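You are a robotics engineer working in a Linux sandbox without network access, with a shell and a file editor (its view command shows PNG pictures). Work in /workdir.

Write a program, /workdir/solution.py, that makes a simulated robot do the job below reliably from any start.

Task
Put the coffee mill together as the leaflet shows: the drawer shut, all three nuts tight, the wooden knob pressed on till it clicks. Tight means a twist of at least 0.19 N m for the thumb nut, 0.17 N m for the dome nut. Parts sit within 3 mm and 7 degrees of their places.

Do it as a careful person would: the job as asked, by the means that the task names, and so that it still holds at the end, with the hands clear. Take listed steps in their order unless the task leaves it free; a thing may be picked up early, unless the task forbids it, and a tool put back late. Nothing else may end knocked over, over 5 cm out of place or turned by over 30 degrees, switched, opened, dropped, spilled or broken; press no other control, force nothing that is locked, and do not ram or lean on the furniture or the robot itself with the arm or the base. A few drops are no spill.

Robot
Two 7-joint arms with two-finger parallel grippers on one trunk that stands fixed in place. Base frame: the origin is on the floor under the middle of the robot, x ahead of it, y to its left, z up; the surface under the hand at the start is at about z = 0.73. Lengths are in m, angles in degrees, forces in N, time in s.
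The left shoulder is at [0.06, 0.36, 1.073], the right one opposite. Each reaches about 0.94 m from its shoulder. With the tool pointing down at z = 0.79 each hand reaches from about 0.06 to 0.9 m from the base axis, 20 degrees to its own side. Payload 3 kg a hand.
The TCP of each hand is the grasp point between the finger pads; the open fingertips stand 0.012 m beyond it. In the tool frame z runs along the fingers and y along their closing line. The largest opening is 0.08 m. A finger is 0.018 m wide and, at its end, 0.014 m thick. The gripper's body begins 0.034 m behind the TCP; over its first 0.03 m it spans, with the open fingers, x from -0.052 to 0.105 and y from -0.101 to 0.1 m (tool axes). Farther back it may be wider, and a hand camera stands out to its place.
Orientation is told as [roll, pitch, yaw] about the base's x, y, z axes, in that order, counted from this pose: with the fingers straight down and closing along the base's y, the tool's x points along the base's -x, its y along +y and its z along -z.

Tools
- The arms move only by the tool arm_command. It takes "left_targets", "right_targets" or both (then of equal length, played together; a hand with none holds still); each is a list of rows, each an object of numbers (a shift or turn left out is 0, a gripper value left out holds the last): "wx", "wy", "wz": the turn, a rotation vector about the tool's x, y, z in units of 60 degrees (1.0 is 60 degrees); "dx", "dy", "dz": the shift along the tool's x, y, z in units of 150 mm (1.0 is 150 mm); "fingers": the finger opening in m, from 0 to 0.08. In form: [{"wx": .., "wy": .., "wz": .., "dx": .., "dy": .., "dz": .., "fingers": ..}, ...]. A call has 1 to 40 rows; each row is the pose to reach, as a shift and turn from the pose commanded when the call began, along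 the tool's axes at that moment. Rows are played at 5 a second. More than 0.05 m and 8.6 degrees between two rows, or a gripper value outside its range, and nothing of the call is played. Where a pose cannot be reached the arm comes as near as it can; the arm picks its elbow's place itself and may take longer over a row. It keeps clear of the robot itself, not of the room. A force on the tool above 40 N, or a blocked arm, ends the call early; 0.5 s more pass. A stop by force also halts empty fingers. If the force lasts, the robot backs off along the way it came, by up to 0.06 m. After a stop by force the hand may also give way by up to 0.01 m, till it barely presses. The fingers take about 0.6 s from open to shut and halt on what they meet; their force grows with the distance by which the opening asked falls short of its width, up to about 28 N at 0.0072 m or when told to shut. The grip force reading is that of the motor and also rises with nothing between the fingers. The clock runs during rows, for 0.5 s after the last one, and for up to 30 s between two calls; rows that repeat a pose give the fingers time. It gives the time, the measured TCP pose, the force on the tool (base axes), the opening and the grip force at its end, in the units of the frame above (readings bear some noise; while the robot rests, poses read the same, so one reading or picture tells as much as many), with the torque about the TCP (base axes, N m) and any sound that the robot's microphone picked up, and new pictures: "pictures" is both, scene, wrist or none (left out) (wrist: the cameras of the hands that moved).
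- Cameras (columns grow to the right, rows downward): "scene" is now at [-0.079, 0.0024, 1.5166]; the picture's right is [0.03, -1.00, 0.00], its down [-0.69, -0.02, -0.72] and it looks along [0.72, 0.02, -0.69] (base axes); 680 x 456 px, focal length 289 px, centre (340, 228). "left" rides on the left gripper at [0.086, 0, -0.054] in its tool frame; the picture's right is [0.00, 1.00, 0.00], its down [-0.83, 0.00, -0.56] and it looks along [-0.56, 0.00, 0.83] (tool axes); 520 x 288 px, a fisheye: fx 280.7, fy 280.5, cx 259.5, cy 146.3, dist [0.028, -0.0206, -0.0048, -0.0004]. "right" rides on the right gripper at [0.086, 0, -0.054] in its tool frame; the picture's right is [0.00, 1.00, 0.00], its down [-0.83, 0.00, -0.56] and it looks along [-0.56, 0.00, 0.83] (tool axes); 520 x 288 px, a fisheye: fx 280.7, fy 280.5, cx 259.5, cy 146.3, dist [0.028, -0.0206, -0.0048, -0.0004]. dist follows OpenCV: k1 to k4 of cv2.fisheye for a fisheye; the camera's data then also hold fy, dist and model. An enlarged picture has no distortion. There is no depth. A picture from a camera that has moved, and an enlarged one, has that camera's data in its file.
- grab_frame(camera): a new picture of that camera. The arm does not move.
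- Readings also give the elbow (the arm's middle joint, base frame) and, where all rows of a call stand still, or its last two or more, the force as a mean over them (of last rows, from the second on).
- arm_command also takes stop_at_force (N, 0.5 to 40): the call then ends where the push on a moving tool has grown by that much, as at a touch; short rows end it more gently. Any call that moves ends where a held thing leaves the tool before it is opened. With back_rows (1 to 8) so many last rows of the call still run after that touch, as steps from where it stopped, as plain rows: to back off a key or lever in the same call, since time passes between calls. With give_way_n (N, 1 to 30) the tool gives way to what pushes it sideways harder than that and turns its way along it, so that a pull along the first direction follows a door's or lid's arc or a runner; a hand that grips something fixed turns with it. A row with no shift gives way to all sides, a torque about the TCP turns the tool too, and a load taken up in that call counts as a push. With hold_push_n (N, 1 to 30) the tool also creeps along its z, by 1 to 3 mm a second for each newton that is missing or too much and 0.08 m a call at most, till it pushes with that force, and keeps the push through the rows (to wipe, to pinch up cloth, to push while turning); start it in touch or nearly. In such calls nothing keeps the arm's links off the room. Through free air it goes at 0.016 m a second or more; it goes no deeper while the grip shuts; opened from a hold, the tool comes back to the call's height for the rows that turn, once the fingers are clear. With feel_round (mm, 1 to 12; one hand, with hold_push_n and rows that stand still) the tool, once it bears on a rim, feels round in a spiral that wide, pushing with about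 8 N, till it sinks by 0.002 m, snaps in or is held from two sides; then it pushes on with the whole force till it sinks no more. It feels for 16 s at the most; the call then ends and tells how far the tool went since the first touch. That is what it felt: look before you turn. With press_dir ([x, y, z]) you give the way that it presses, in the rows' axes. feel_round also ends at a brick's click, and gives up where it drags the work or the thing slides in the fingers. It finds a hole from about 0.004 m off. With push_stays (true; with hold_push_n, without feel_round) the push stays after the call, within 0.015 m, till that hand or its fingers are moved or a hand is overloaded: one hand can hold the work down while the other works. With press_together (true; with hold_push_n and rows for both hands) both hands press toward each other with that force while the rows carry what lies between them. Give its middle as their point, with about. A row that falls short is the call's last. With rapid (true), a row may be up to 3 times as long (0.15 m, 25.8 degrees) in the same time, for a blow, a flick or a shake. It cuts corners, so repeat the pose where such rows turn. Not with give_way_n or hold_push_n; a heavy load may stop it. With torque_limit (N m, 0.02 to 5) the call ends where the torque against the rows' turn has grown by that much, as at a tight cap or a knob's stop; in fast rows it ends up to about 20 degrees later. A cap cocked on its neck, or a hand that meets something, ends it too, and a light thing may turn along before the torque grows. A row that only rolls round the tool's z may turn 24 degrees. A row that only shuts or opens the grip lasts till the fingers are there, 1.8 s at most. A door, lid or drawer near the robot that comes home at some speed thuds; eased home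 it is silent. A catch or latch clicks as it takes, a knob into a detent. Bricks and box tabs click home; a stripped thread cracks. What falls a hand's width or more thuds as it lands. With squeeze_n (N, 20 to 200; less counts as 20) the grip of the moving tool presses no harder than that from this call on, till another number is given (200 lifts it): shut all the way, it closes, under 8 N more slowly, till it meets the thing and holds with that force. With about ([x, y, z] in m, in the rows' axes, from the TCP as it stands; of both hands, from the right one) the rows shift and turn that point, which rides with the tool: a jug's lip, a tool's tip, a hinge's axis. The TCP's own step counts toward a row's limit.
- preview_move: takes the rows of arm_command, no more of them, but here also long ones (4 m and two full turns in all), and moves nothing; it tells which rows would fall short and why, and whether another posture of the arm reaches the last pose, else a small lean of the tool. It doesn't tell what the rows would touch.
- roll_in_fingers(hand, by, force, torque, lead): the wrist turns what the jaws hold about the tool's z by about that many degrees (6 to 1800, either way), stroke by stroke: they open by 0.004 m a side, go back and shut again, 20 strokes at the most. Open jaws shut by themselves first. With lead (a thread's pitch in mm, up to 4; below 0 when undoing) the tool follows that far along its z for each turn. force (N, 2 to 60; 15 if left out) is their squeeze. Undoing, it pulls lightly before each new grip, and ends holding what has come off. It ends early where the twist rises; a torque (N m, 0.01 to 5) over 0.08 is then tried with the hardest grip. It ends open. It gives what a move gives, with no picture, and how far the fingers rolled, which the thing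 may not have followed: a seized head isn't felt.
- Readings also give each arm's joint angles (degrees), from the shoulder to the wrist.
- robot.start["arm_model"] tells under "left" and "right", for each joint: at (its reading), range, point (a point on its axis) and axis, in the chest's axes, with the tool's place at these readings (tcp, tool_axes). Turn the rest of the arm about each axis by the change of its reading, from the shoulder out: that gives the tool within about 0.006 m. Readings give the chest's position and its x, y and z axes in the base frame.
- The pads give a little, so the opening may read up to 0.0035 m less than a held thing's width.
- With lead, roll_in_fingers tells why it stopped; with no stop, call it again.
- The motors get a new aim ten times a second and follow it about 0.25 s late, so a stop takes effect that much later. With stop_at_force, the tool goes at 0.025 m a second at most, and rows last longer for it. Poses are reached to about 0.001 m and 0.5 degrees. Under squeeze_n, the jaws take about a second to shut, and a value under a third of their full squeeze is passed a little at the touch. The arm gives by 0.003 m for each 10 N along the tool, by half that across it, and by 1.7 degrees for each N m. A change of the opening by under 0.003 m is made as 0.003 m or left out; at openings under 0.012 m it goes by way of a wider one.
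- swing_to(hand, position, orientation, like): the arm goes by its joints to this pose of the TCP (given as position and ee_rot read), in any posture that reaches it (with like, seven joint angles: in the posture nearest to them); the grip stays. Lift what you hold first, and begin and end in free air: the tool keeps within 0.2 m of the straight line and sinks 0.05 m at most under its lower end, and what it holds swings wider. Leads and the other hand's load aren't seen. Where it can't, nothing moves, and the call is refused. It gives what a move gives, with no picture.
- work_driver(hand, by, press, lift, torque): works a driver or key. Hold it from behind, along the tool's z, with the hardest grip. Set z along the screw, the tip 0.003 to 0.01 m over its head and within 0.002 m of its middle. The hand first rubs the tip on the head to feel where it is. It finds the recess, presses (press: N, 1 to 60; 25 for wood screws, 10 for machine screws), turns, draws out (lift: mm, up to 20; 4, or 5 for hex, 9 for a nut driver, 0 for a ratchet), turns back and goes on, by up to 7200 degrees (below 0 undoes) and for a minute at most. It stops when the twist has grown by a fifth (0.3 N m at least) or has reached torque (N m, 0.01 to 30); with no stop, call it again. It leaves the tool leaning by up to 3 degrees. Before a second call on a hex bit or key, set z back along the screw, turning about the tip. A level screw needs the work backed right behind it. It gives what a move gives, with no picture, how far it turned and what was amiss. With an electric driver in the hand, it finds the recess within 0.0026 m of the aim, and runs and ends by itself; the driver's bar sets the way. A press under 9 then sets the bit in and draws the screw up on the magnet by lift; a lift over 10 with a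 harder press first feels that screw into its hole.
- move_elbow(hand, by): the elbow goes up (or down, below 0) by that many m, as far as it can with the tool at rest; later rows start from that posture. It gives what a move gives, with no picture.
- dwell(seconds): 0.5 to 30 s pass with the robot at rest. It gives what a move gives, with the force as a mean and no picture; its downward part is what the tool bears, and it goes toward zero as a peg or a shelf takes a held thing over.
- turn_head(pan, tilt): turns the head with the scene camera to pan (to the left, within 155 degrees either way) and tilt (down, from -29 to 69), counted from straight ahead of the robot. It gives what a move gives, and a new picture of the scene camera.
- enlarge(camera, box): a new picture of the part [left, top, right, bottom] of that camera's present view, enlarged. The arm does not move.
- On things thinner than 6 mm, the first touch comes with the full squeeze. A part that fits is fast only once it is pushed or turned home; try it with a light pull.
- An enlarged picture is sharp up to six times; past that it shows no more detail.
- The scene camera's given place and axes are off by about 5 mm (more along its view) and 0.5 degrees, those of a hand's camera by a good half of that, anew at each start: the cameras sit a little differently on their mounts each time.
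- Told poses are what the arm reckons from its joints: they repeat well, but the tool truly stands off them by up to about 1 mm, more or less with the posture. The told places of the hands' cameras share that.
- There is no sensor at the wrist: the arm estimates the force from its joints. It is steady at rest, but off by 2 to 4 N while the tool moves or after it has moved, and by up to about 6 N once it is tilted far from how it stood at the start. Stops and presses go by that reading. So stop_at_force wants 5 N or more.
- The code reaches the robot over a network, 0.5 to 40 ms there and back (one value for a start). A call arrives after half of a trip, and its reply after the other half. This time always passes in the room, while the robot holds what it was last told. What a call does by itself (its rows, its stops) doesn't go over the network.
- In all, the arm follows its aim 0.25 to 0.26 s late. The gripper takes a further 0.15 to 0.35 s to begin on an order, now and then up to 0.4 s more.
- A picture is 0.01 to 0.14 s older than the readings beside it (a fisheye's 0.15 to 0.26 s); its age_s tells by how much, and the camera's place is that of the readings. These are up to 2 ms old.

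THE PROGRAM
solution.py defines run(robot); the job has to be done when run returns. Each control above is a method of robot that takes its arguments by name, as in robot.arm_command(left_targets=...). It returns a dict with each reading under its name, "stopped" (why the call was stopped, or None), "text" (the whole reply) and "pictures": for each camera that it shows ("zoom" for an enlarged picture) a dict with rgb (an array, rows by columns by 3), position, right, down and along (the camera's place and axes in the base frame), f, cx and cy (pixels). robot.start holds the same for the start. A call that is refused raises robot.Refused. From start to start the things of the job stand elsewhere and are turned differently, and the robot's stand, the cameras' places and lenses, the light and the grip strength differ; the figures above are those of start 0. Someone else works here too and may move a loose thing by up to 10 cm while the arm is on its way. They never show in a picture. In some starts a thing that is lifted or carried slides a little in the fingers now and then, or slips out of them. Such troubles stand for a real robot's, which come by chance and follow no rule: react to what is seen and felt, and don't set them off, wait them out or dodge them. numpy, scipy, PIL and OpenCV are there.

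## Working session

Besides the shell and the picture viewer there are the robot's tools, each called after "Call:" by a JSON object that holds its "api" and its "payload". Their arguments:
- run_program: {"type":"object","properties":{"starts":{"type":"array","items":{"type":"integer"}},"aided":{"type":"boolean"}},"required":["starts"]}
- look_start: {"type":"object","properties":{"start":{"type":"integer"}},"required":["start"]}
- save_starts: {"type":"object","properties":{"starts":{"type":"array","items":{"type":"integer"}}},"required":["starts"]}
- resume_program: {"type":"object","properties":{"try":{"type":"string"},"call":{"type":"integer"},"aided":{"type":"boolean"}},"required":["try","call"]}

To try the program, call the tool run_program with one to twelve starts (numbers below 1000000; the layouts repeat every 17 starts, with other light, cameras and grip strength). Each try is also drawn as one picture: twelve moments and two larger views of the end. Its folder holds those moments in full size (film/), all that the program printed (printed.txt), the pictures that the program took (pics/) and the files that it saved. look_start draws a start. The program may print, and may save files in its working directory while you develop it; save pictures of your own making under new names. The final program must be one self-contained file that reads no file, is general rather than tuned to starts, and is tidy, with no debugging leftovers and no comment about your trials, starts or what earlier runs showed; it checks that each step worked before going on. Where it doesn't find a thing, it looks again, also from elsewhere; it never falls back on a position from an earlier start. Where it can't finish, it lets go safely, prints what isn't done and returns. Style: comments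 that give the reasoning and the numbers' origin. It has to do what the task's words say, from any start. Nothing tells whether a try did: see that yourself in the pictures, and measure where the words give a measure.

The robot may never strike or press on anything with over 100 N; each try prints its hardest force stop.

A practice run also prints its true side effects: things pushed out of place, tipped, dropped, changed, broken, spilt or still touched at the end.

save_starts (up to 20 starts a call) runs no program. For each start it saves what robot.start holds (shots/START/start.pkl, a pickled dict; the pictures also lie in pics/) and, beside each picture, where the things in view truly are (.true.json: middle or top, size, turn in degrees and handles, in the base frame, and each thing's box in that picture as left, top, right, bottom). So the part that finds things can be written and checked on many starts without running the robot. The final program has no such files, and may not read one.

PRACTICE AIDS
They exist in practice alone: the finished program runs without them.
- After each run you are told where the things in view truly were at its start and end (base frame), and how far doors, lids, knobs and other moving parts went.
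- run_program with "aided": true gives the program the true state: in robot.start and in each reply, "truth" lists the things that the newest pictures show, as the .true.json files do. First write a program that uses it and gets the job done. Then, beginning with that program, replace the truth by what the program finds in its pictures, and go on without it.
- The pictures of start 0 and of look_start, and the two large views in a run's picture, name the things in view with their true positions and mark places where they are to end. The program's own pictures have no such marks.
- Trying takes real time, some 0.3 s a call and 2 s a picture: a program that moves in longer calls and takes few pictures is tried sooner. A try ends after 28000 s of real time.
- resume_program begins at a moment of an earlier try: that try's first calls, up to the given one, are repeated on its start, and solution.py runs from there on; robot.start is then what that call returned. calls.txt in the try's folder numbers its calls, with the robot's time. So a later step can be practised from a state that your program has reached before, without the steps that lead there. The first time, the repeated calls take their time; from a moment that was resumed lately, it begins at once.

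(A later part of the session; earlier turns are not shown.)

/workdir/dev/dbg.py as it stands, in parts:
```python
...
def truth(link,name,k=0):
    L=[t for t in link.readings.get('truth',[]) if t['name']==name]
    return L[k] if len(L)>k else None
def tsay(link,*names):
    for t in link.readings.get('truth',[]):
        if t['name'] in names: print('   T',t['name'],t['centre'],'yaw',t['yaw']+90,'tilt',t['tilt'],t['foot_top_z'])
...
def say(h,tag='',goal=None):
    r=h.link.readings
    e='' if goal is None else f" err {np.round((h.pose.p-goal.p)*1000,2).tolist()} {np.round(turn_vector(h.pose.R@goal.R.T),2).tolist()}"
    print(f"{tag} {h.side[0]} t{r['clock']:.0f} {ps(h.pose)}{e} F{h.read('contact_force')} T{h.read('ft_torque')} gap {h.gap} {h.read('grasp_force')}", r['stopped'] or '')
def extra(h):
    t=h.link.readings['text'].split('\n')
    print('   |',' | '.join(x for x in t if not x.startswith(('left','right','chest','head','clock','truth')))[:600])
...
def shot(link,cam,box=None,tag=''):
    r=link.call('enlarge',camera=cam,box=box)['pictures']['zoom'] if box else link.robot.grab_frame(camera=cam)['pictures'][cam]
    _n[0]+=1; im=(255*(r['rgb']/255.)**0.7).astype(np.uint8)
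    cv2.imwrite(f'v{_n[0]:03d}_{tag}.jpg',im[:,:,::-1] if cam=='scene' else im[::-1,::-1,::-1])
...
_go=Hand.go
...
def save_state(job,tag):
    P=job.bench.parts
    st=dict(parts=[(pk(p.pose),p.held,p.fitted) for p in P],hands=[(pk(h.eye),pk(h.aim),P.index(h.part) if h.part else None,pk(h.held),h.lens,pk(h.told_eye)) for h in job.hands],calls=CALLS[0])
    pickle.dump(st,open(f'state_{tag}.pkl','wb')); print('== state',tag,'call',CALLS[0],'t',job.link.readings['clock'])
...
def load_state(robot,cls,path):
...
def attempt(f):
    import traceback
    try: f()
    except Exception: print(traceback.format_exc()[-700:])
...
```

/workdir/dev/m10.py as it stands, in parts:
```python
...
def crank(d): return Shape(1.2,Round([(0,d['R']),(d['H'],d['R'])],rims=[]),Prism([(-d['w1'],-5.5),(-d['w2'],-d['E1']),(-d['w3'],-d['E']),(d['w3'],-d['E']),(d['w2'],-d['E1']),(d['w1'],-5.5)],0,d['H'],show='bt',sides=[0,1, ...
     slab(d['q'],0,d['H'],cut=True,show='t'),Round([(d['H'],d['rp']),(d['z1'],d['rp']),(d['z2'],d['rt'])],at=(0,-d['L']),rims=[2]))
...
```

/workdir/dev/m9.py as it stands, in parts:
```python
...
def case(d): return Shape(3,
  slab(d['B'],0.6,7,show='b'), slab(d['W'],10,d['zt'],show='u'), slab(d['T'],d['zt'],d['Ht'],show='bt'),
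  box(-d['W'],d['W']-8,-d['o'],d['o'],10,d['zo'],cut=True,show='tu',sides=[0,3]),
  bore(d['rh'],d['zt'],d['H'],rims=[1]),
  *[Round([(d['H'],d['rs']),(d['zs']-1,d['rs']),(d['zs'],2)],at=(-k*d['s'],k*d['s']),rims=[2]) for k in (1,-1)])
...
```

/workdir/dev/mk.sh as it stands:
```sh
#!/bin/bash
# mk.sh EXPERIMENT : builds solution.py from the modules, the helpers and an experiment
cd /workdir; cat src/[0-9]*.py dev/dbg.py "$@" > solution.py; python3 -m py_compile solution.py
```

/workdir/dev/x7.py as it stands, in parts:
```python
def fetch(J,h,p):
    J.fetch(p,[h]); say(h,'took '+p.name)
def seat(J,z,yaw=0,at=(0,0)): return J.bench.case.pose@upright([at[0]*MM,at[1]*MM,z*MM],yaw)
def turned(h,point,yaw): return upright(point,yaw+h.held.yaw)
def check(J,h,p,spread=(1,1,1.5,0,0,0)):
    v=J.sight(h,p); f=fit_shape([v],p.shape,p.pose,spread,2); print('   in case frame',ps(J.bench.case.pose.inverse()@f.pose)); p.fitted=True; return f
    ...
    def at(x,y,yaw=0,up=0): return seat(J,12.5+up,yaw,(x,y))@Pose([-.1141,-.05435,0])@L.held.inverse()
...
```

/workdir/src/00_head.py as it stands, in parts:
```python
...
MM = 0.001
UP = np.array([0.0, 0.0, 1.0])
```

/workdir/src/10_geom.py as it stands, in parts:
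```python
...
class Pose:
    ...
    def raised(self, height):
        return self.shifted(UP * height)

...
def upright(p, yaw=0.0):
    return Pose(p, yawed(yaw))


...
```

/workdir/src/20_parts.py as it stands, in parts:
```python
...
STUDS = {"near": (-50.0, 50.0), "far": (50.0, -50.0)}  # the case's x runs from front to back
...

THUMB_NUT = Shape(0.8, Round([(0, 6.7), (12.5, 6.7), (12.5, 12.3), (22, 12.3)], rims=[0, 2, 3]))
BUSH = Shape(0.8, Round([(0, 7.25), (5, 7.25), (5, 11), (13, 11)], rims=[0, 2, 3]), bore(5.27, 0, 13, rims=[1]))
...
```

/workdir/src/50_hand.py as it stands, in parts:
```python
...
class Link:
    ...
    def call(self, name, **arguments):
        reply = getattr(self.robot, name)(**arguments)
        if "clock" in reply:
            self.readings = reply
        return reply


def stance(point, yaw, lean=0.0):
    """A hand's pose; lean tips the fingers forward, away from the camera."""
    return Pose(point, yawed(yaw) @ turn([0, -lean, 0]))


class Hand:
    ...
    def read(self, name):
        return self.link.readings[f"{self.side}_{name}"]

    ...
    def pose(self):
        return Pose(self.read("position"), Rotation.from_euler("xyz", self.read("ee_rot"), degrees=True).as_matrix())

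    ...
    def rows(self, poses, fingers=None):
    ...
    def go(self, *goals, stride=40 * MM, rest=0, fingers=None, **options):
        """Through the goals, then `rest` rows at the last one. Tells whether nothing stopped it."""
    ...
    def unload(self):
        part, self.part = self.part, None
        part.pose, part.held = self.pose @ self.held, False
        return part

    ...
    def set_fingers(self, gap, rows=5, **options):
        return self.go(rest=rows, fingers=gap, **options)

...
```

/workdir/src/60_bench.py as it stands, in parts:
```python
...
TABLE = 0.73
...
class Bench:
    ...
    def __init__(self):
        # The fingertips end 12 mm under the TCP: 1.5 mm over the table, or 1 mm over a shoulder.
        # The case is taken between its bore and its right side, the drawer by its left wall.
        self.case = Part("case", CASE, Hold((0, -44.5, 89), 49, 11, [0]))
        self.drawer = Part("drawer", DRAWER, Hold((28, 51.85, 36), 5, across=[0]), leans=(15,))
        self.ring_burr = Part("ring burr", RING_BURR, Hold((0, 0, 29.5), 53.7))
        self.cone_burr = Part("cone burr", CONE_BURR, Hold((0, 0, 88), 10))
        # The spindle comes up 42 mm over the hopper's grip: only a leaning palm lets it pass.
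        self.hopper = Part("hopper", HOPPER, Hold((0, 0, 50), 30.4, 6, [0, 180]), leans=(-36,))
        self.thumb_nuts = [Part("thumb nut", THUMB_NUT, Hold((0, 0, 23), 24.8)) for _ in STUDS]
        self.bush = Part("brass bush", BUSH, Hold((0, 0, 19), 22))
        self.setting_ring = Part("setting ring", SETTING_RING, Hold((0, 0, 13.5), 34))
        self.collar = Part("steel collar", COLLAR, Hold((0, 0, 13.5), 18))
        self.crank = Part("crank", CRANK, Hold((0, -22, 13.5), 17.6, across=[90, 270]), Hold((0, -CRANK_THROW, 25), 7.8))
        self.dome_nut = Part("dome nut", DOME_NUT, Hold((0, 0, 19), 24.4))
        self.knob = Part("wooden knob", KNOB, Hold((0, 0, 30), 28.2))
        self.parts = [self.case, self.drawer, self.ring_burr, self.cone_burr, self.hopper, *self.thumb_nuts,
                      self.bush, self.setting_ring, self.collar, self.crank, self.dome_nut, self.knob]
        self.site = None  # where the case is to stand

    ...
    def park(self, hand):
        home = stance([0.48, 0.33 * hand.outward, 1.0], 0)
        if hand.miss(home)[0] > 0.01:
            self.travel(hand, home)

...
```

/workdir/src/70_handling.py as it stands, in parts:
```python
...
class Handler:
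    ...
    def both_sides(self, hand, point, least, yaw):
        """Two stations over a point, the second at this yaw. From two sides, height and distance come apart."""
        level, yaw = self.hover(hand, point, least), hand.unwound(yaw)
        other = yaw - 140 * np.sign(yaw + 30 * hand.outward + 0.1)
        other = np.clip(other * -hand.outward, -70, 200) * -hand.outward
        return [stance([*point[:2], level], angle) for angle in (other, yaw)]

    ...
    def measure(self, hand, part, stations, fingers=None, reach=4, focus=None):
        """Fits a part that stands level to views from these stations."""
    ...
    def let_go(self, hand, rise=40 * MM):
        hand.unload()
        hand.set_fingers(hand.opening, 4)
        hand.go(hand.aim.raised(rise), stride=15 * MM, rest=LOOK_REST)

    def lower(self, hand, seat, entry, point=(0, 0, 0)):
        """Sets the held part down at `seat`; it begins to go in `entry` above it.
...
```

View /workdir/pics/sheet.png

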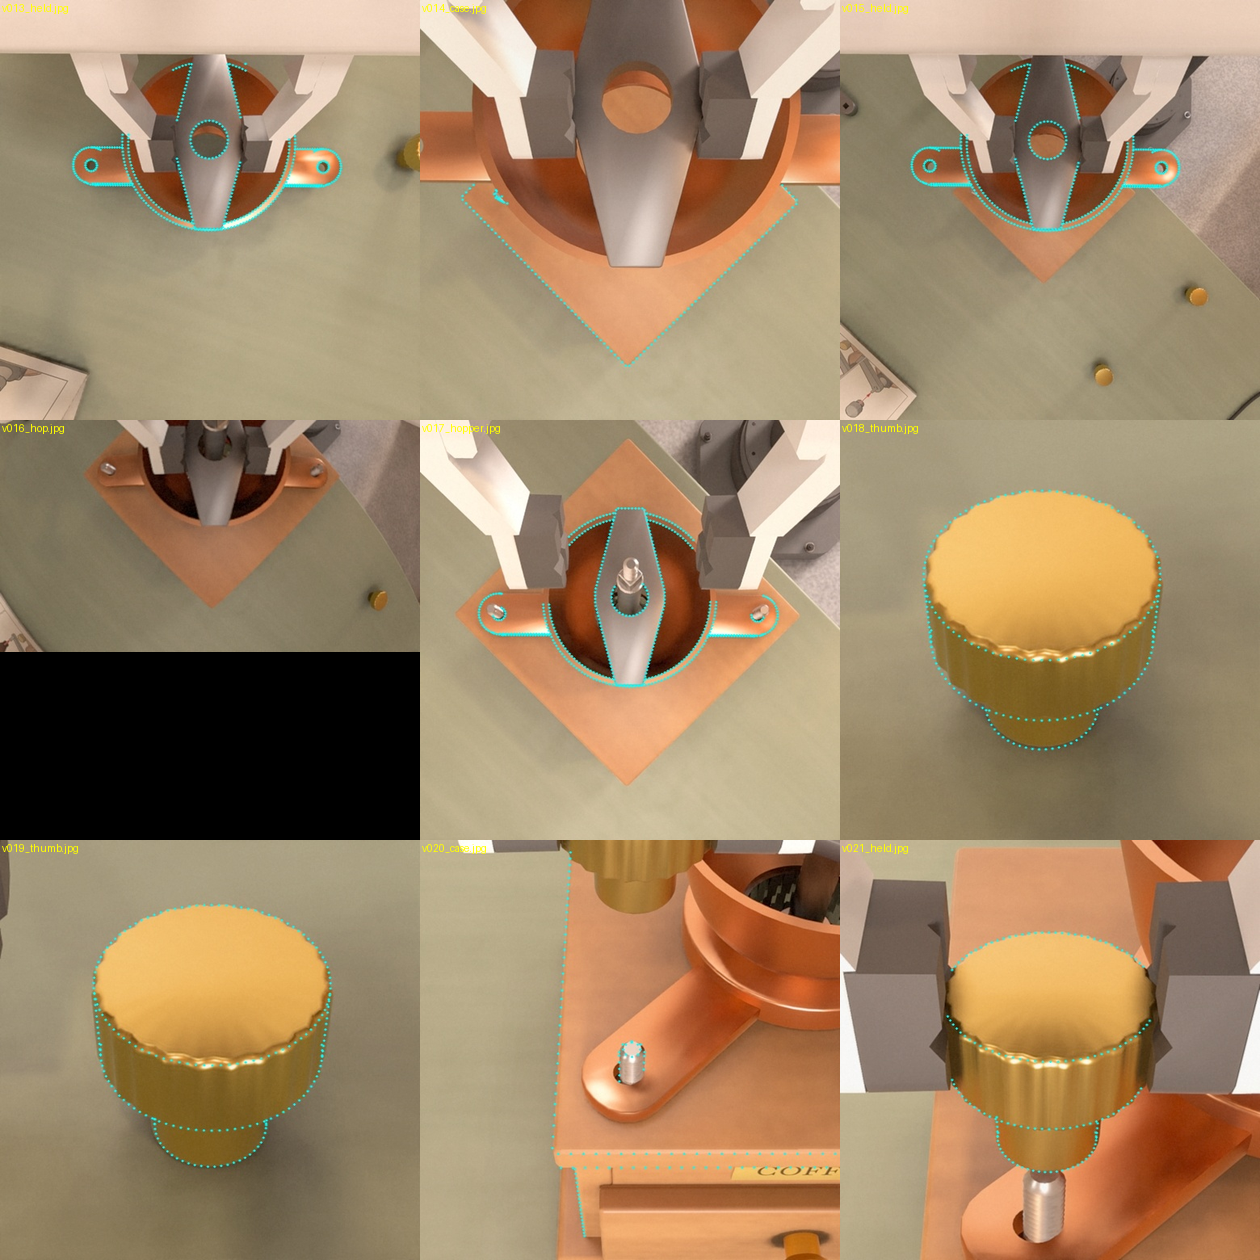

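```bash
cd /workdir; cat > dev/x10.py <<'E'
def tn(link,name,k=0):
    t=truth(link,name,k); return t and (t['yaw']+90,t['foot_top_z'][0],t['centre'][:2])
def run(robot):
    J=load_state(robot,Handler,'/workdir/runs/020_start0/state_nut_on.pkl'); B=J.bench; L,R=J.hands; link=J.link
    say(L,'start'); tsay(link,'mill case','thumb nut','copper hopper')
    def A():
        J.use=lambda h:None; p=B.dome_nut; g=stance(p.pose.at([0,0,.019]),100)
        J.measure(R,p,J.both_sides(R,p.middle,p.top+.03,100),.04); g=stance(p.pose.at([0,0,.019]),100)
        for by in (60,100,130,200,400):
            R.aim=R.pose; R.go(g,stride=10*MM); t=link.readings['clock']
            link.call('roll_in_fingers',hand='right',by=by,force=15); print(by,'yaw',round(R.pose.yaw),'dt',round(link.readings['clock']-t,1),R.gap,end=''); extra(R)
        R.aim=R.pose; R.go(R.aim.raised(.05)); B.park(R)
    attempt(A)
    P=L.pose.p.copy(); L.unload(); L.set_fingers(.031,1)
    Tz=lambda:L.read('ft_torque')[2]
    for k in range(34):
        t=link.readings['clock']; g=stance(P-UP*.00025*k,0)
        L.go(stance(g.p,-90)) if k==0 and 0 else None
        L.aim=stance(g.p,L.aim.yaw) if 0 else L.aim
        link.call('arm_command',left_targets=L.rows([stance(g.p,L.aim.yaw)]+[stance(g.p,L.aim.yaw*(1-j/5)) for j in range(1,6)]+[g])+L.rows([g],0.0)); L.aim=g; t0=Tz(); gap=L.gap
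        ok=_go(L,*[stance(g.p,-a) for a in range(10,91,10)],torque_limit=0.15)
        print(k,f"T {t0} -> {Tz()} yaw {L.pose.yaw:.0f} gap {gap} F{L.read('contact_force')} dt {link.readings['clock']-t:.1f}",tn(link,'thumb nut'),tn(link,'mill case')[0],(link.readings['stopped'] or '')[:60])
        if not ok and k>5:
            extra(L); break
        L.set_fingers(.031,1)
    save_state(J,'nut_down')
    for j in range(14):
        _go(L,stance(L.aim.p,L.aim.yaw-2),rest=1); print(f"  T {Tz()} yaw {L.pose.yaw:.1f}",tn(link,'thumb nut'),tn(link,'mill case'),end=''); extra(L)
        if L.aim.yaw<-95: L.set_fingers(.031,1); L.go(stance(L.aim.p,-40)); L.set_fingers(0,1)
    shot(link,'left',[200,80,320,200],'nut')
E
dev/mk.sh dev/x7.py dev/x10.py
```

```text
(no output)
```

Call:
{"api": "resume_program", "payload": {"try": "020_start0", "call": 216, "aided": true}}

```text
start 0: the program ran to its end; ended at 462 s after 53 calls; force stops 0; side effects: mill nut1 is still touched; picture: runs/021_start0/film.png
truly, at the start (base frame, m): mill case middle [0.783, -0.041, 0.78], turned -117.0 degrees; mill drawer middle [0.632, 0.194, 0.753], turned -83.0 degrees; ring burr middle [0.616, -0.068, 0.742], turned -84.0 degrees; cone burr middle [0.604, -0.199, 0.787], turned -89.0 degrees; copper hopper middle [0.818, 0.169, 0.753], turned -71.0 degrees; brass bush middle [0.634, -0.135, 0.736], turned -117.0 degrees; setting ring middle [0.693, -0.293, 0.734], turned -83.0 degrees; steel collar middle [0.605, -0.297, 0.735], turned -72.0 degrees; crank middle [0.747, -0.256, 0.743], turned -93.0 degrees; thumb nut middle [0.596, 0.309, 0.741], turned -80.0 degrees; thumb nut middle [0.763, 0.297, 0.741], turned -89.0 degrees; dome nut middle [0.779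, -0.36, 0.741], turned -83.0 degrees; wooden knob middle [0.927, -0.17, 0.75], turned -80.0 degrees
truly, at the end (base frame, m): mill case middle [0.651, 0.07, 0.78], turned -91.0 degrees; mill drawer middle [0.63, 0.07, 0.763], turned -91.0 degrees; ring burr middle [0.651, 0.07, 0.811], turned -112.0 degrees; cone burr middle [0.651, 0.071, 0.85], turned -90.0 degrees; copper hopper middle [0.651, 0.071, 0.838], turned -46.0 degrees; brass bush middle [0.634, -0.135, 0.736], turned -117.0 degrees; setting ring middle [0.693, -0.293, 0.734], turned -83.0 degrees; steel collar middle [0.605, -0.297, 0.735], turned -72.0 degrees; crank middle [0.747, -0.256, 0.743], turned -93.0 degrees; thumb nut middle [0.601, 0.121, 0.835], turned 72.0 degrees; thumb nut middle [0.763, 0.297, 0.741], turned -89.0 degrees; dome nut middle [0.779, -0.36, 0.741], turned 105.0 degrees; wooden knob middle [0.927, -0.17, 0.75], turned -80.0 degrees; black plug middle [0.778, 0.486, 0.736], turned -90.0 degrees; black lead middle [0.656, 0.534, 0.732]
attempt
    try: f()
         ~^^
  File "solution.py", line 1203, in A
    R.aim=R.pose; R.go(R.aim.raised(.05)); B.park(R)
                                           ~~~~~~^^^
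  File "solution.py", line 823, in park
    self.travel(hand, home)
    ~~~~~~~~~~~^^^^^^^^^^^^
  File "solution.py", line 818, in travel
    raise Trouble("a hand did not get where it was sent")
<run_path>.Trouble: a hand did not get where it was sent

0 T 0.02 -> -0.01 yaw -90 gap 0.023 F[-0.1, 0.5, -1.2] dt 5.4 (-63.0, 0.826, [0.602, 0.121]) 0.0 
1 T 0.11 -> -0.01 yaw -90 gap 0.023 F[2.6, 2.2, -1.4] dt 5.0 (207.0, 0.825, [0.601, 0.121]) 0.0 
2 T 0.06 -> 0.05 yaw -90 gap 0.023 F[-0.5, -0.6, -1.5] dt 5.6 (116.0, 0.825, [0.601, 0.121]) -1.0 
3 T -0.05 -> 0.02 yaw -90 gap 0.023 F[0.4, 0.7, -1.5] dt 5.4 (26.0, 0.825, [0.601, 0.121]) -1.0 
4 T -0.03 -> -0.05 yaw -90 gap 0.023 F[0.0, -1.6, -1.5] dt 5.2 (-64.0, 0.825, [0.601, 0.121]) -1.0 
5 T -0.03 -> -0.22 yaw -90 gap 0.023 F[0.1, -0.2, -0.8] dt 5.5 (206.0, 0.824, [0.601, 0.121]) -1.0 
6 T -0.02 -> 0.0 yaw -16 gap 0.023 F[0.7, 1.1, -1.5] dt 3.7 (190.0, 0.824, [0.601, 0.121]) -1.0 stopped in row 3 (left hand): the torque grew by the amount 
   | stopped in row 3 (left hand): the torque grew by the amount asked; the commanded pose is now the measured one
== state nut_down call 254 t 449.0
  T -0.05 yaw -18.3 (188.0, 0.824, [0.601, 0.121]) (-1.0, 0.73, [0.651, 0.07])   | 
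  T 0.01 yaw -20.3 (186.0, 0.824, [0.601, 0.121]) (-1.0, 0.73, [0.651, 0.07])   | 
  T 0.09 yaw -22.5 (184.0, 0.824, [0.601, 0.121]) (-1.0, 0.73, [0.651, 0.07])   | 
  T 0.09 yaw -24.3 (182.0, 0.824, [0.601, 0.121]) (-1.0, 0.73, [0.651, 0.07])   | 
  T 0.03 yaw -26.6 (180.0, 0.824, [0.601, 0.121]) (-1.0, 0.73, [0.651, 0.07])   | 
  T 0.01 yaw -28.4 (178.0, 0.824, [0.601, 0.121]) (-1.0, 0.73, [0.651, 0.07])   | 
  T -0.05 yaw -30.4 (176.0, 0.824, [0.601, 0.121]) (-1.0, 0.73, [0.651, 0.07])   | 
  T -0.01 yaw -32.6 (174.0, 0.824, [0.601, 0.121]) (-1.0, 0.73, [0.651, 0.07])   | 
  T -0.05 yaw -34.4 (172.0, 0.824, [0.601, 0.121]) (-1.0, 0.73, [0.651, 0.07])   | 
  T -0.1 yaw -36.2 (170.0, 0.824, [0.601, 0.121]) (-1.0, 0.73, [0.651, 0.07])   | 
  T -0.05 yaw -38.5 (168.0, 0.824, [0.601, 0.121]) (-1.0, 0.73, [0.651, 0.07])   | 
  T -0.06 yaw -40.5 (166.0, 0.824, [0.601, 0.121]) (-1.0, 0.73, [0.651, 0.07])   | 
  T -0.14 yaw -42.5 (164.0, 0.824, [0.601, 0.121]) (-1.0, 0.73, [0.651, 0.07])   | 
  T -0.04 yaw -44.6 (162.0, 0.824, [0.601, 0.121]) (-1.0, 0.73, [0.651, 0.07])   |
```

```bash
cd /workdir; head -24 runs/021_start0/printed.txt | cut -c1-300; grep -n "roll_in" runs/021_start0/calls.txt; sed -n 217,240p runs/021_start0/calls.txt | tr '\n' ';'
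```

```text
start l t324 (601.90,121.00,856.90 r[0.3, 0.1, -0.4]) F[-0.3, -0.9, -1.9] T[0.15, 0.24, 0.21] gap 0.0235 28.1 
   T mill case [0.651, 0.07, 0.78] yaw 0.0 tilt 0 [0.73, 0.831]
   T copper hopper [0.651, 0.071, 0.838] yaw 45.0 tilt 0 [0.815, 0.862]
   T thumb nut [0.601, 0.121, 0.841] yaw 29.0 tilt 0 [0.83, 0.853]
   T thumb nut [0.763, 0.297, 0.741] yaw 1.0 tilt 0 [0.73, 0.752]
  fit[1] dome (779.38,-360.21,730.27 r[0.0, 0.0, 7.0]) d[0.38, -0.21, 0.27] sup[0.74, 0.83]
60 yaw 40 dt 6.9 0.0384   | fingers rolled: 60.0 | strokes: 1
100 yaw 0 dt 8.0 0.0384   | fingers rolled: 100.0 | strokes: 2
130 yaw -30 dt 8.0 0.0379   | fingers rolled: 130.0 | strokes: 2
200 yaw -100 dt 9.1 0.0384   | fingers rolled: 200.0 | strokes: 2
400 yaw -120 dt 20.3 0.0379   | fingers rolled: 400.0 | strokes: 3
Traceback (most recent call last):
  File "solution.py", line 1127, in attempt
    try: f()
         ~^^
  File "solution.py", line 1203, in A
    R.aim=R.pose; R.go(R.aim.raised(.05)); B.park(R)
                                           ~~~~~~^^^
  File "solution.py", line 823, in park
    self.travel(hand, home)
    ~~~~~~~~~~~^^^^^^^^^^^^
  File "solution.py", line 818, in travel
    raise Trouble("a hand did not get where it was sent")
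<run_path>.Trouble: a hand did not get where it was sent
222:222 339.3 s roll_in_fingers
224:224 349.4 s roll_in_fingers
226:226 360.8 s roll_in_fingers
228:228 374.0 s roll_in_fingers
230:230 400.2 s roll_in_fingers
217 327.8 s arm_command;218 327.8 s enlarge;219 330.8 s arm_command;220 330.8 s enlarge;221 332.4 s arm_command;222 339.3 s roll_in_fingers;223 341.4 s arm_command;224 349.4 s roll_in_fingers;225 352.8 s arm_command;226 360.8 s roll_in_fingers;227 364.9 s arm_command;228 374.0 s roll_in_fingers;229 379.9 s arm_command;230 400.2 s roll_in_fingers;231 401.2 s arm_command;232 403.0 s arm_command;233 404.9 s arm_command;234 405.8 s arm_command;235 408.3 s arm_command;236 411.2 s arm_command;237 412.7 s arm_command;238 415.4 s arm_command;239 417.7 s arm_command;240 419.1 s arm_command;
```

```bash
cd /workdir; cat > dev/x11.py <<'E'
def tn(link,name,k=0):
    t=truth(link,name,k); return t and (t['yaw']+90,t['foot_top_z'][0],t['centre'][:2])
def run(robot):
    J=load_state(robot,Handler,'/workdir/runs/020_start0/state_nut_on.pkl'); B=J.bench; L,R=J.hands; link=J.link
    L.aim=L.pose; L.unload(); L.set_fingers(.031,1); P=np.array([.6015,.1205,.849]); L.go(stance(P,0))
    Tz=lambda:L.read('ft_torque')[2]
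    def st(tag): print(tag,f"t{link.readings['clock']:.0f} T {Tz()} yaw {L.pose.yaw:.0f} gap {L.gap} F{L.read('contact_force')}",tn(link,'thumb nut'),tn(link,'mill case'),(link.readings['stopped'] or '')[:50])
    k=0
    for call in range(5):
        rows=[]
        for j in range(3):
            p=P-UP*.00025*k; q=p-UP*.00025; k+=1
            rows+=L.rows([stance(p,0)],0.0)+L.rows([stance(p,-a) for a in (22.5,45,67.5,90,90)])+L.rows([stance(p,-90)],.031)+L.rows([stance(q,-90)]+[stance(q,-a) for a in (67.5,45,22.5,0,0)])
        link.call('arm_command',left_targets=rows); L.aim=stance(q,0); st(f'k{k}')
    for k in range(k,30):
        p=P-UP*.00025*k
        L.go(stance(p,L.aim.yaw)); L.go(stance(p,0),rest=1); L.set_fingers(0,1)
        ok=_go(L,*[stance(p,-a) for a in range(10,91,10)],torque_limit=0.35); st(f'k{k+1}')
        if not ok: extra(L); break
        L.set_fingers(.031,1)
    for j in range(12):
        if L.aim.yaw<-92: L.set_fingers(.031,1); L.go(stance(L.aim.p,-40)); L.set_fingers(0,1)
        _go(L,stance(L.aim.p,L.aim.yaw-3),rest=1); st(' '); 
        if 'sound' in link.readings['text'] or 'crack' in link.readings['text']: extra(L)
    L.set_fingers(.031,1); L.go(stance(L.aim.p,0))
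    link.call('roll_in_fingers',hand='left',by=60,force=28,torque=0.3); st('roll'); extra(L)
    shot(link,'left',[200,80,320,200],'nut')
E
dev/mk.sh dev/x7.py dev/x11.py
```

```text
(no output)
```

Call:
{"api": "resume_program", "payload": {"try": "020_start0", "call": 216, "aided": true}}

```text
start 0: the program ran to its end; ended at 482 s after 72 calls; force stops 0; side effects: none; picture: runs/022_start0/film.png
truly, at the start (base frame, m): mill case middle [0.783, -0.041, 0.78], turned -117.0 degrees; mill drawer middle [0.632, 0.194, 0.753], turned -83.0 degrees; ring burr middle [0.616, -0.068, 0.742], turned -84.0 degrees; cone burr middle [0.604, -0.199, 0.787], turned -89.0 degrees; copper hopper middle [0.818, 0.169, 0.753], turned -71.0 degrees; brass bush middle [0.634, -0.135, 0.736], turned -117.0 degrees; setting ring middle [0.693, -0.293, 0.734], turned -83.0 degrees; steel collar middle [0.605, -0.297, 0.735], turned -72.0 degrees; crank middle [0.747, -0.256, 0.743], turned -93.0 degrees; thumb nut middle [0.596, 0.309, 0.741], turned -80.0 degrees; thumb nut middle [0.763, 0.297, 0.741], turned -89.0 degrees; dome nut middle [0.779, -0.36, 0.741], turned -83.0 degrees; wooden knob middle [0.927, -0.17, 0.75], turned -80.0 degrees
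truly, at the end (base frame, m): mill case middle [0.65, 0.07, 0.78], turned -91.0 degrees; mill drawer middle [0.629, 0.07, 0.763], turned -91.0 degrees; cone burr middle [0.65, 0.07, 0.85], turned -91.0 degrees; copper hopper middle [0.65, 0.071, 0.838], turned -46.0 degrees; brass bush middle [0.634, -0.135, 0.736], turned -117.0 degrees; setting ring middle [0.693, -0.293, 0.734], turned -83.0 degrees; steel collar middle [0.605, -0.297, 0.735], turned -72.0 degrees; crank middle [0.747, -0.256, 0.743], turned -93.0 degrees; thumb nut middle [0.601, 0.121, 0.831], turned -76.0 degrees; thumb nut middle [0.763, 0.297, 0.741], turned -89.0 degrees; dome nut middle [0.779, -0.36, 0.741], turned -83.0 degrees; wooden knob middle [0.927, -0.17, 0.75], turned -80.0 degrees; black plug middle [0.778, 0.486, 0.736], turned -90.0 degrees; black lead middle [0.656, 0.534, 0.732]
, 0.73, [0.65, 0.07]) 
k18 t400 T -0.06 yaw -90 gap 0.0236 F[1.4, -1.1, -1.7] (203.0, 0.821, [0.601, 0.12]) (0.0, 0.73, [0.65, 0.07]) 
k19 t408 T 0.05 yaw -90 gap 0.0236 F[0.5, -1.5, 0.3] (113.0, 0.821, [0.601, 0.12]) (0.0, 0.73, [0.65, 0.07]) 
k20 t415 T 0.05 yaw -90 gap 0.0236 F[-0.9, -1.8, -0.8] (23.0, 0.821, [0.601, 0.12]) (-1.0, 0.73, [0.65, 0.07]) 
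k21 t423 T 0.04 yaw -90 gap 0.0236 F[-0.6, -1.6, -0.5] (-67.0, 0.821, [0.601, 0.12]) (-1.0, 0.73, [0.65, 0.07]) 
k22 t432 T 0.02 yaw -90 gap 0.0236 F[0.3, -1.3, -1.3] (203.0, 0.82, [0.601, 0.12]) (0.0, 0.73, [0.65, 0.07]) 
k23 t438 T 0.0 yaw -90 gap 0.0236 F[-0.6, 0.4, -2.0] (113.0, 0.82, [0.601, 0.12]) (-1.0, 0.73, [0.65, 0.07]) 
k24 t446 T 0.06 yaw -90 gap 0.0236 F[1.5, 0.6, -0.1] (26.0, 0.82, [0.601, 0.121]) (-1.0, 0.73, [0.65, 0.07]) 
k25 t452 T 0.0 yaw -13 gap 0.0236 F[0.3, 0.9, -0.1] (18.0, 0.82, [0.6, 0.12]) (-1.0, 0.73, [0.65, 0.07]) stopped in row 3 (left hand): the torque grew by t
   | stopped in row 3 (left hand): the torque grew by the amount asked; the commanded pose is now the measured one
  t453 T 0.25 yaw -15 gap 0.0235 F[-0.3, -0.6, -1.7] (17.0, 0.82, [0.6, 0.12]) (-1.0, 0.73, [0.65, 0.07]) 
  t454 T 0.27 yaw -19 gap 0.0236 F[0.1, -2.0, -1.9] (17.0, 0.82, [0.6, 0.12]) (-1.0, 0.73, [0.65, 0.07]) 
  t455 T 0.15 yaw -21 gap 0.0236 F[0.2, -0.1, 0.0] (17.0, 0.82, [0.6, 0.12]) (-1.0, 0.73, [0.65, 0.07]) 
  t456 T 0.2 yaw -25 gap 0.0236 F[-0.6, 0.3, -0.3] (17.0, 0.82, [0.6, 0.12]) (-1.0, 0.73, [0.65, 0.07]) 
  t457 T 0.1 yaw -28 gap 0.0236 F[0.9, -0.1, 0.3] (17.0, 0.82, [0.6, 0.12]) (-1.0, 0.73, [0.65, 0.07]) 
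  t458 T 0.12 yaw -30 gap 0.0236 F[0.1, 0.4, -0.6] (17.0, 0.82, [0.6, 0.12]) (-1.0, 0.73, [0.65, 0.07]) 
  t458 T 0.2 yaw -34 gap 0.0235 F[-0.6, 1.1, -2.1] (17.0, 0.82, [0.601, 0.12]) (-1.0, 0.73, [0.65, 0.07]) 
  t459 T 0.14 yaw -36 gap 0.0236 F[0.8, -0.9, -3.7] (16.0, 0.82, [0.601, 0.12]) (-1.0, 0.73, [0.65, 0.07]) 
  t460 T 0.08 yaw -40 gap 0.0236 F[0.3, 0.7, -0.8] (16.0, 0.82, [0.601, 0.12]) (-1.0, 0.73, [0.65, 0.07]) 
  t461 T 0.08 yaw -43 gap 0.0236 F[0.0, -1.4, -1.6] (16.0, 0.82, [0.601, 0.12]) (-1.0, 0.73, [0.65, 0.07]) 
  t462 T 0.17 yaw -45 gap 0.0236 F[-1.4, -1.8, -1.5] (16.0, 0.82, [0.601, 0.12]) (-1.0, 0.73, [0.65, 0.07]) 
  t463 T 0.13 yaw -48 gap 0.0236 F[1.3, 0.7, -0.2] (16.0, 0.82, [0.601, 0.12]) (-1.0, 0.73, [0.65, 0.07]) 
roll t482 T -0.07 yaw -59 gap 0.0376 F[0.8, 0.5, -2.9] (14.0, 0.82, [0.601, 0.121]) (-1.0, 0.73, [0.65, 0.07]) 
   | fingers rolled: 60.0 | strokes: 2
```

```bash
cd /workdir; head -7 runs/022_start0/printed.txt | cut -c1-200; cat > dev/x12.py <<'E'
def tn(link,name,k=0):
    t=truth(link,name,k); return t and (t['yaw']+90,t['foot_top_z'][0],t['centre'][:2])
def run(robot):
    J=load_state(robot,Handler,'/workdir/runs/020_start0/state_nut_on.pkl'); B=J.bench; L,R=J.hands; link=J.link
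    L.aim=L.pose; L.unload(); L.set_fingers(.031,1); P=np.array([.6015,.1205,.849]); L.go(stance(P,0))
    Tz=lambda:L.read('ft_torque')[2]
    def st(tag): print(tag,f"t{link.readings['clock']:.0f} T {Tz()} yaw {L.pose.yaw:.0f} z {L.pose.p[2]} gap {L.gap} F{L.read('contact_force')}",tn(link,'thumb nut')[:2],tn(link,'mill case')[0],(link.readings['stopped'] or '')[:70])
    k=0
    for call in range(8):
        rows=[]
        for j in range(3 if call<7 else 2):
            p=P-UP*.00025*k; q=p-UP*.00025; k+=1
            rows+=L.rows([stance(p,0)],0.0)+L.rows([stance(p,-a) for a in (22.5,45,67.5,90,90)])+L.rows([stance(p,-90)],.031)+L.rows([stance(q,-90)]+[stance(q,-a) for a in (67.5,45,22.5,0,0)])
        link.call('arm_command',left_targets=rows); L.aim=stance(q,0)
    st('down'); P=q
    def roll(**k):
        L.aim=L.pose; L.go(stance(P,0)); link.call('roll_in_fingers',hand='left',**k); st(str(k)); extra(L); L.aim=L.pose
    for t in (.12,.12,.2,.3): roll(by=85,force=15,torque=t,lead=1.0)
    for lim in (.15,.2,.25,.3,.35,.45):
        L.set_fingers(.031,1); L.go(stance(P,5)); L.go(stance(P,0),rest=2); L.set_fingers(0,1); t0=Tz()
        _go(L,*[stance(P,-a) for a in range(3,46,3)],torque_limit=lim); st(f'lim {lim} T0 {t0}')
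    L.set_fingers(.031,1); L.go(stance(P,0)); L.set_fingers(0,1); _go(L,stance(P,-90)); st('fast')
    L.set_fingers(.031,1); L.go(stance(P+UP*.006,-45)); L.set_fingers(0,1); st('grip')
    for d in range(1,6): _go(L,stance(P+UP*(.006-.003*d),-45)); st(f'push {3*d}')
E
dev/mk.sh dev/x7.py dev/x12.py
```

```text
k3 t337 T -0.19 yaw 0 gap 0.0306 F[0.2, -0.6, -0.7] (117.0, 0.825, [0.601, 0.12]) (0.0, 0.73, [0.651, 0.07]) 
k6 t348 T -0.08 yaw 0 gap 0.0308 F[-0.9, -1.5, -0.4] (206.0, 0.824, [0.601, 0.12]) (0.0, 0.73, [0.651, 0.07]) 
k9 t359 T -0.02 yaw 0 gap 0.0308 F[0.6, -0.9, -1.3] (-65.0, 0.824, [0.601, 0.12]) (0.0, 0.73, [0.651, 0.07]) 
k12 t370 T -0.01 yaw 0 gap 0.0306 F[-1.4, -0.6, -0.7] (24.0, 0.823, [0.601, 0.12]) (0.0, 0.73, [0.65, 0.07]) 
k15 t381 T -0.08 yaw 0 gap 0.0315 F[0.3, 0.2, -0.7] (113.0, 0.822, [0.601, 0.12]) (0.0, 0.73, [0.65, 0.07]) 
k16 t386 T -0.03 yaw -90 gap 0.0235 F[-0.8, -1.1, -1.2] (22.0, 0.822, [0.601, 0.121]) (-1.0, 0.73, [0.65, 0.07]) 
k17 t393 T -0.15 yaw -90 gap 0.0236 F[0.4, -0.9, -1.8] (-67.0, 0.822, [0.601, 0.12]) (0.0, 0.73, [0.65, 0.07]) 
```

Call:
{"api": "resume_program", "payload": {"try": "020_start0", "call": 216, "aided": true}}

```text
start 0: the program ran to its end; ended at 527 s after 60 calls; force stops 0; side effects: mill nut1 is still touched; picture: runs/023_start0/film.png
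truly, at the start (base frame, m): mill case middle [0.783, -0.041, 0.78], turned -117.0 degrees; mill drawer middle [0.632, 0.194, 0.753], turned -83.0 degrees; ring burr middle [0.616, -0.068, 0.742], turned -84.0 degrees; cone burr middle [0.604, -0.199, 0.787], turned -89.0 degrees; copper hopper middle [0.818, 0.169, 0.753], turned -71.0 degrees; brass bush middle [0.634, -0.135, 0.736], turned -117.0 degrees; setting ring middle [0.693, -0.293, 0.734], turned -83.0 degrees; steel collar middle [0.605, -0.297, 0.735], turned -72.0 degrees; crank middle [0.747, -0.256, 0.743], turned -93.0 degrees; thumb nut middle [0.596, 0.309, 0.741], turned -80.0 degrees; thumb nut middle [0.763, 0.297, 0.741], turned -89.0 degrees; dome nut middle [0.779, -0.36, 0.741], turned -83.0 degrees; wooden knob middle [0.927, -0.17, 0.75], turned -80.0 degrees
truly, at the end (base frame, m): mill case middle [0.649, 0.07, 0.78], turned -92.0 degrees; mill drawer middle [0.628, 0.07, 0.763], turned -92.0 degrees; cone burr middle [0.649, 0.07, 0.85], turned -92.0 degrees; copper hopper middle [0.65, 0.071, 0.838], turned -47.0 degrees; brass bush middle [0.634, -0.135, 0.736], turned -117.0 degrees; setting ring middle [0.693, -0.293, 0.734], turned -83.0 degrees; steel collar middle [0.605, -0.297, 0.735], turned -72.0 degrees; crank middle [0.747, -0.256, 0.743], turned -93.0 degrees; thumb nut middle [0.601, 0.121, 0.831], turned -77.0 degrees; thumb nut middle [0.763, 0.297, 0.741], turned -89.0 degrees; dome nut middle [0.779, -0.36, 0.741], turned -83.0 degrees; wooden knob middle [0.927, -0.17, 0.75], turned -80.0 degrees; black plug middle [0.778, 0.486, 0.736], turned -90.0 degrees; black lead middle [0.656, 0.534, 0.732]
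.5, -1.2] (110.0, 0.82) -1.0 
{'by': 85, 'force': 15, 'torque': 0.12, 'lead': 1.0} t426 T 0.06 yaw -83 z 0.843 gap 0.0379 F[-0.3, 1.3, -2.1] (32.0, 0.82) -1.0 the twist at the wrist rose to the torque asked for
   | fingers rolled: 61.0 | strokes: 3 | stopped: the twist at the wrist rose to the torque asked for
{'by': 85, 'force': 15, 'torque': 0.12, 'lead': 1.0} t442 T -0.07 yaw -24 z 0.8433 gap 0.0377 F[0.4, 0.3, -0.5] (24.0, 0.82) -1.0 the twist at the wrist rose to the torque asked for
   | fingers rolled: 12.0 | strokes: 2 | stopped: the twist at the wrist rose to the torque asked for
{'by': 85, 'force': 15, 'torque': 0.2, 'lead': 1.0} t456 T -0.03 yaw -9 z 0.8435 gap 0.0377 F[-0.1, -0.4, -1.6] (22.0, 0.82) -1.0 the twist at the wrist rose to the torque asked for
   | fingers rolled: 2.0 | strokes: 2 | stopped: the twist at the wrist rose to the torque asked for
{'by': 85, 'force': 15, 'torque': 0.3, 'lead': 1.0} t467 T 0.01 yaw -85 z 0.8438 gap 0.0377 F[0.5, 0.1, -1.5] (22.0, 0.82) 0.0 
   | fingers rolled: 85.0 | strokes: 2
lim 0.15 T0 -0.06 t474 T -0.23 yaw -1 z 0.8435 gap 0.0236 F[2.4, 0.1, -1.2] (24.0, 0.82) -1.0 stopped in row 2 (left hand): the torque grew by the amount asked; the
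lim 0.2 T0 -0.1 t480 T -0.11 yaw -7 z 0.8437 gap 0.0236 F[-0.9, -0.7, -2.4] (22.0, 0.82) -1.0 stopped in row 3 (left hand): the torque grew by the amount asked; the
lim 0.25 T0 -0.17 t486 T -0.22 yaw -6 z 0.8434 gap 0.0236 F[0.1, 0.6, -1.0] (22.0, 0.82) -1.0 stopped in row 3 (left hand): the torque grew by the amount asked; the
lim 0.3 T0 -0.01 t496 T 0.06 yaw -45 z 0.8439 gap 0.0236 F[1.0, 0.4, -2.0] (17.0, 0.82) -1.0 
lim 0.35 T0 -0.11 t505 T -0.23 yaw -33 z 0.8437 gap 0.0235 F[-0.5, -0.9, -1.9] (16.0, 0.82) -1.0 stopped in row 12 (left hand): the torque grew by the amount asked; th
lim 0.45 T0 0.03 t515 T 0.04 yaw -44 z 0.8438 gap 0.0236 F[-1.2, -0.1, -0.5] (15.0, 0.82) -1.0 
fast t520 T -0.07 yaw -89 z 0.8439 gap 0.0236 F[-2.1, -1.8, -1.4] (13.0, 0.82) -2.0 
grip t524 T -0.16 yaw -44 z 0.8497 gap 0.0228 F[-1.0, 0.6, -2.2] (13.0, 0.82) -2.0 
push 3 t524 T -0.15 yaw -44 z 0.8497 gap 0.0228 F[-3.5, 1.4, 4.2] (13.0, 0.82) -2.0 
push 6 t525 T -0.13 yaw -45 z 0.8497 gap 0.0228 F[-5.8, 2.5, 10.4] (13.0, 0.82) -2.0 
push 9 t526 T -0.11 yaw -45 z 0.8481 gap 0.0231 F[-9.8, 5.4, 27.2] (13.0, 0.82) -2.0 
push 12 t527 T -0.11 yaw -45 z 0.8356 gap 0.0241 F[-1.3, 2.2, 22.9] (13.0, 0.82) -2.0 
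push 15 t527 T -0.06 yaw -45 z 0.8355 gap 0.0241 F[-2.9, 2.1, 28.0] (13.0, 0.82) -2.0
```

```bash
cd /workdir; head -12 runs/023_start0/printed.txt | cut -c1-250
```

```text
down t411 T -0.07 yaw 0 z 0.8432 gap 0.0308 F[0.3, 0.5, -1.2] (110.0, 0.82) -1.0 
{'by': 85, 'force': 15, 'torque': 0.12, 'lead': 1.0} t426 T 0.06 yaw -83 z 0.843 gap 0.0379 F[-0.3, 1.3, -2.1] (32.0, 0.82) -1.0 the twist at the wrist rose to the torque asked for
   | fingers rolled: 61.0 | strokes: 3 | stopped: the twist at the wrist rose to the torque asked for
{'by': 85, 'force': 15, 'torque': 0.12, 'lead': 1.0} t442 T -0.07 yaw -24 z 0.8433 gap 0.0377 F[0.4, 0.3, -0.5] (24.0, 0.82) -1.0 the twist at the wrist rose to the torque asked for
   | fingers rolled: 12.0 | strokes: 2 | stopped: the twist at the wrist rose to the torque asked for
{'by': 85, 'force': 15, 'torque': 0.2, 'lead': 1.0} t456 T -0.03 yaw -9 z 0.8435 gap 0.0377 F[-0.1, -0.4, -1.6] (22.0, 0.82) -1.0 the twist at the wrist rose to the torque asked for
   | fingers rolled: 2.0 | strokes: 2 | stopped: the twist at the wrist rose to the torque asked for
{'by': 85, 'force': 15, 'torque': 0.3, 'lead': 1.0} t467 T 0.01 yaw -85 z 0.8438 gap 0.0377 F[0.5, 0.1, -1.5] (22.0, 0.82) 0.0 
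   | fingers rolled: 85.0 | strokes: 2
lim 0.15 T0 -0.06 t474 T -0.23 yaw -1 z 0.8435 gap 0.0236 F[2.4, 0.1, -1.2] (24.0, 0.82) -1.0 stopped in row 2 (left hand): the torque grew by the amount asked; the
lim 0.2 T0 -0.1 t480 T -0.11 yaw -7 z 0.8437 gap 0.0236 F[-0.9, -0.7, -2.4] (22.0, 0.82) -1.0 stopped in row 3 (left hand): the torque grew by the amount asked; the
lim 0.25 T0 -0.17 t486 T -0.22 yaw -6 z 0.8434 gap 0.0236 F[0.1, 0.6, -1.0] (22.0, 0.82) -1.0 stopped in row 3 (left hand): the torque grew by the amount asked; the
```

```bash
cd /workdir; cat > dev/x13.py <<'E'
def tn(link,name,k=0):
    t=truth(link,name,k); return t and (t['yaw']+90,t['foot_top_z'][0],t['centre'][:2])
def strokes(h,start,count,sweep=90,open_=.031,**opt):
    poses=[stance(start.p,start.yaw-a) for a in np.linspace(0,sweep,5)]
    h.go(start)
    rows=h.rows(poses[:1],0.0)+h.rows(poses[1:])+h.rows(poses[-1:],open_)+h.rows(poses[-2::-1])
    return h.link.call('arm_command',**{h.side+'_targets':rows*count},**opt)
def screw(J,h,name,k,start,n,pitch,open_):
    link=J.link
    def st(tag): print(tag,f"t{link.readings['clock']:.0f} yaw {h.pose.yaw:.0f} z {h.pose.p[2]} gap {h.gap}",tn(link,name,k),'case',tn(link,'mill case')[0],'cone',(tn(link,'cone burr') or '?')[0],'crank',(tn(link,'crank') or '?')[0],(link.readings['stopped'] or '')[:40])
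    for j in range(0,n,4):
        start=start.raised(-pitch); strokes(h,start,4,open_=open_)
        if j%8==0: st(f'k{j+4}')
    for j in range(12):
        h.go(stance(start.p,h.aim.yaw)); h.go(start); h.set_fingers(0,1)
        ok=_go(h,*[stance(start.p,start.yaw-a) for a in range(10,91,10)],torque_limit=0.3); st(f'k{n+j+1}')
        h.set_fingers(open_,1); start=start.raised(-pitch/4)
        if not ok: break
    h.go(stance(start.p,h.aim.yaw)); strokes(h,start,2,30,open_); st('slip')
    link.call('roll_in_fingers',hand=h.side,by=40,force=15,torque=0.21); st('roll'); extra(h); h.aim=h.pose
def spindle(J,h,yaw):
    B=J.bench; tip=B.cone_burr.pose.at([0,0,.114])
    J.measure(h,B.cone_burr,J.both_sides(h,tip,tip[2]+.03,yaw),focus=(tip-UP*.015,.025),reach=2)
def on_spindle(J,z): return J.bench.cone_burr.pose.at([0,0,(z-63)*MM])
def part3(J):
    B=J.bench; L,R=J.hands; link=J.link
    L.aim=L.pose; L.unload(); L.set_fingers(.031,1); nut=B.thumb_nuts[0]
    screw(J,L,'thumb nut',0,stance([.6015,.1205,.8495],0),20,.001,.031)
    L.go(L.aim.raised(.03),rest=4); nut.pose=seat(J,90,0,STUDS['near']); check(J,L,nut)
    nut=B.thumb_nuts[1]; fetch(J,R,nut)
    stud=lambda:seat(J,101,0,STUDS['far']).p; fw=B.case.pose.yaw+135
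    J.measure(R,B.case,J.both_sides(R,stud(),TABLE+.15,fw+45),focus=(stud(),.04),reach=3)
    print(J.lower(R,turned(R,stud()-UP*.011,fw+45),.011)); say(R,'on stud')
    R.unload(); R.set_fingers(.031,1); k=[i for i in (0,1) if truth(link,'thumb nut',i) and truth(link,'thumb nut',i)['centre'][1]<.08][0]
    screw(J,R,'thumb nut',k,stance(stud()+UP*.018,fw+45),20,.001,.031)
    R.go(R.aim.raised(.03),rest=4); nut.pose=seat(J,90,0,STUDS['far']); check(J,R,nut)
    save_state(J,'nuts')
def part4(J):
    B=J.bench; L,R=J.hands; link=J.link
    for p,z in ((B.bush,127),(B.setting_ring,140),(B.collar,148)):
        fetch(J,R,p); spindle(J,R,30)
        print(J.lower(R,turned(R,on_spindle(J,z),30),(177-z)*MM)); J.let_go(R); check(J,R,p); tsay(link,p.name,'cone burr')
    save_state(J,'collar')
    p=B.crank; fetch(J,R,p); spindle(J,R,90)
    print(J.lower(R,upright(on_spindle(J,159),B.cone_burr.pose.yaw),.018)); say(R,'crank'); tsay(link,'crank','cone burr')
    J.let_go(R); B.crank.pose=check(J,R,p,(1,1,1.5,1,1,3)).pose; tsay(link,'crank','cone burr')
    save_state(J,'crank')
def run(robot):
    J=load_state(robot,Handler,'/workdir/runs/020_start0/state_nut_on.pkl')
    attempt(lambda:(part3(J),part4(J)))
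E
sed -i 's/THUMB_NUT = Shape(0.8, Round(\[(0, 6.7), (12.5, 6.7), (12.5, 12.3), (22, 12.3)\]/THUMB_NUT = Shape(0.8, Round([(0, 6.6), (12.4, 6.6), (12.4, 12.1), (21.7, 12.1)]/' src/20_parts.py; sed -i 's/Hold((0, 0, 23), 24.8)/Hold((0, 0, 23), 24)/' src/60_bench.py; dev/mk.sh dev/x7.py dev/x13.py
```

```text
(no output)
```

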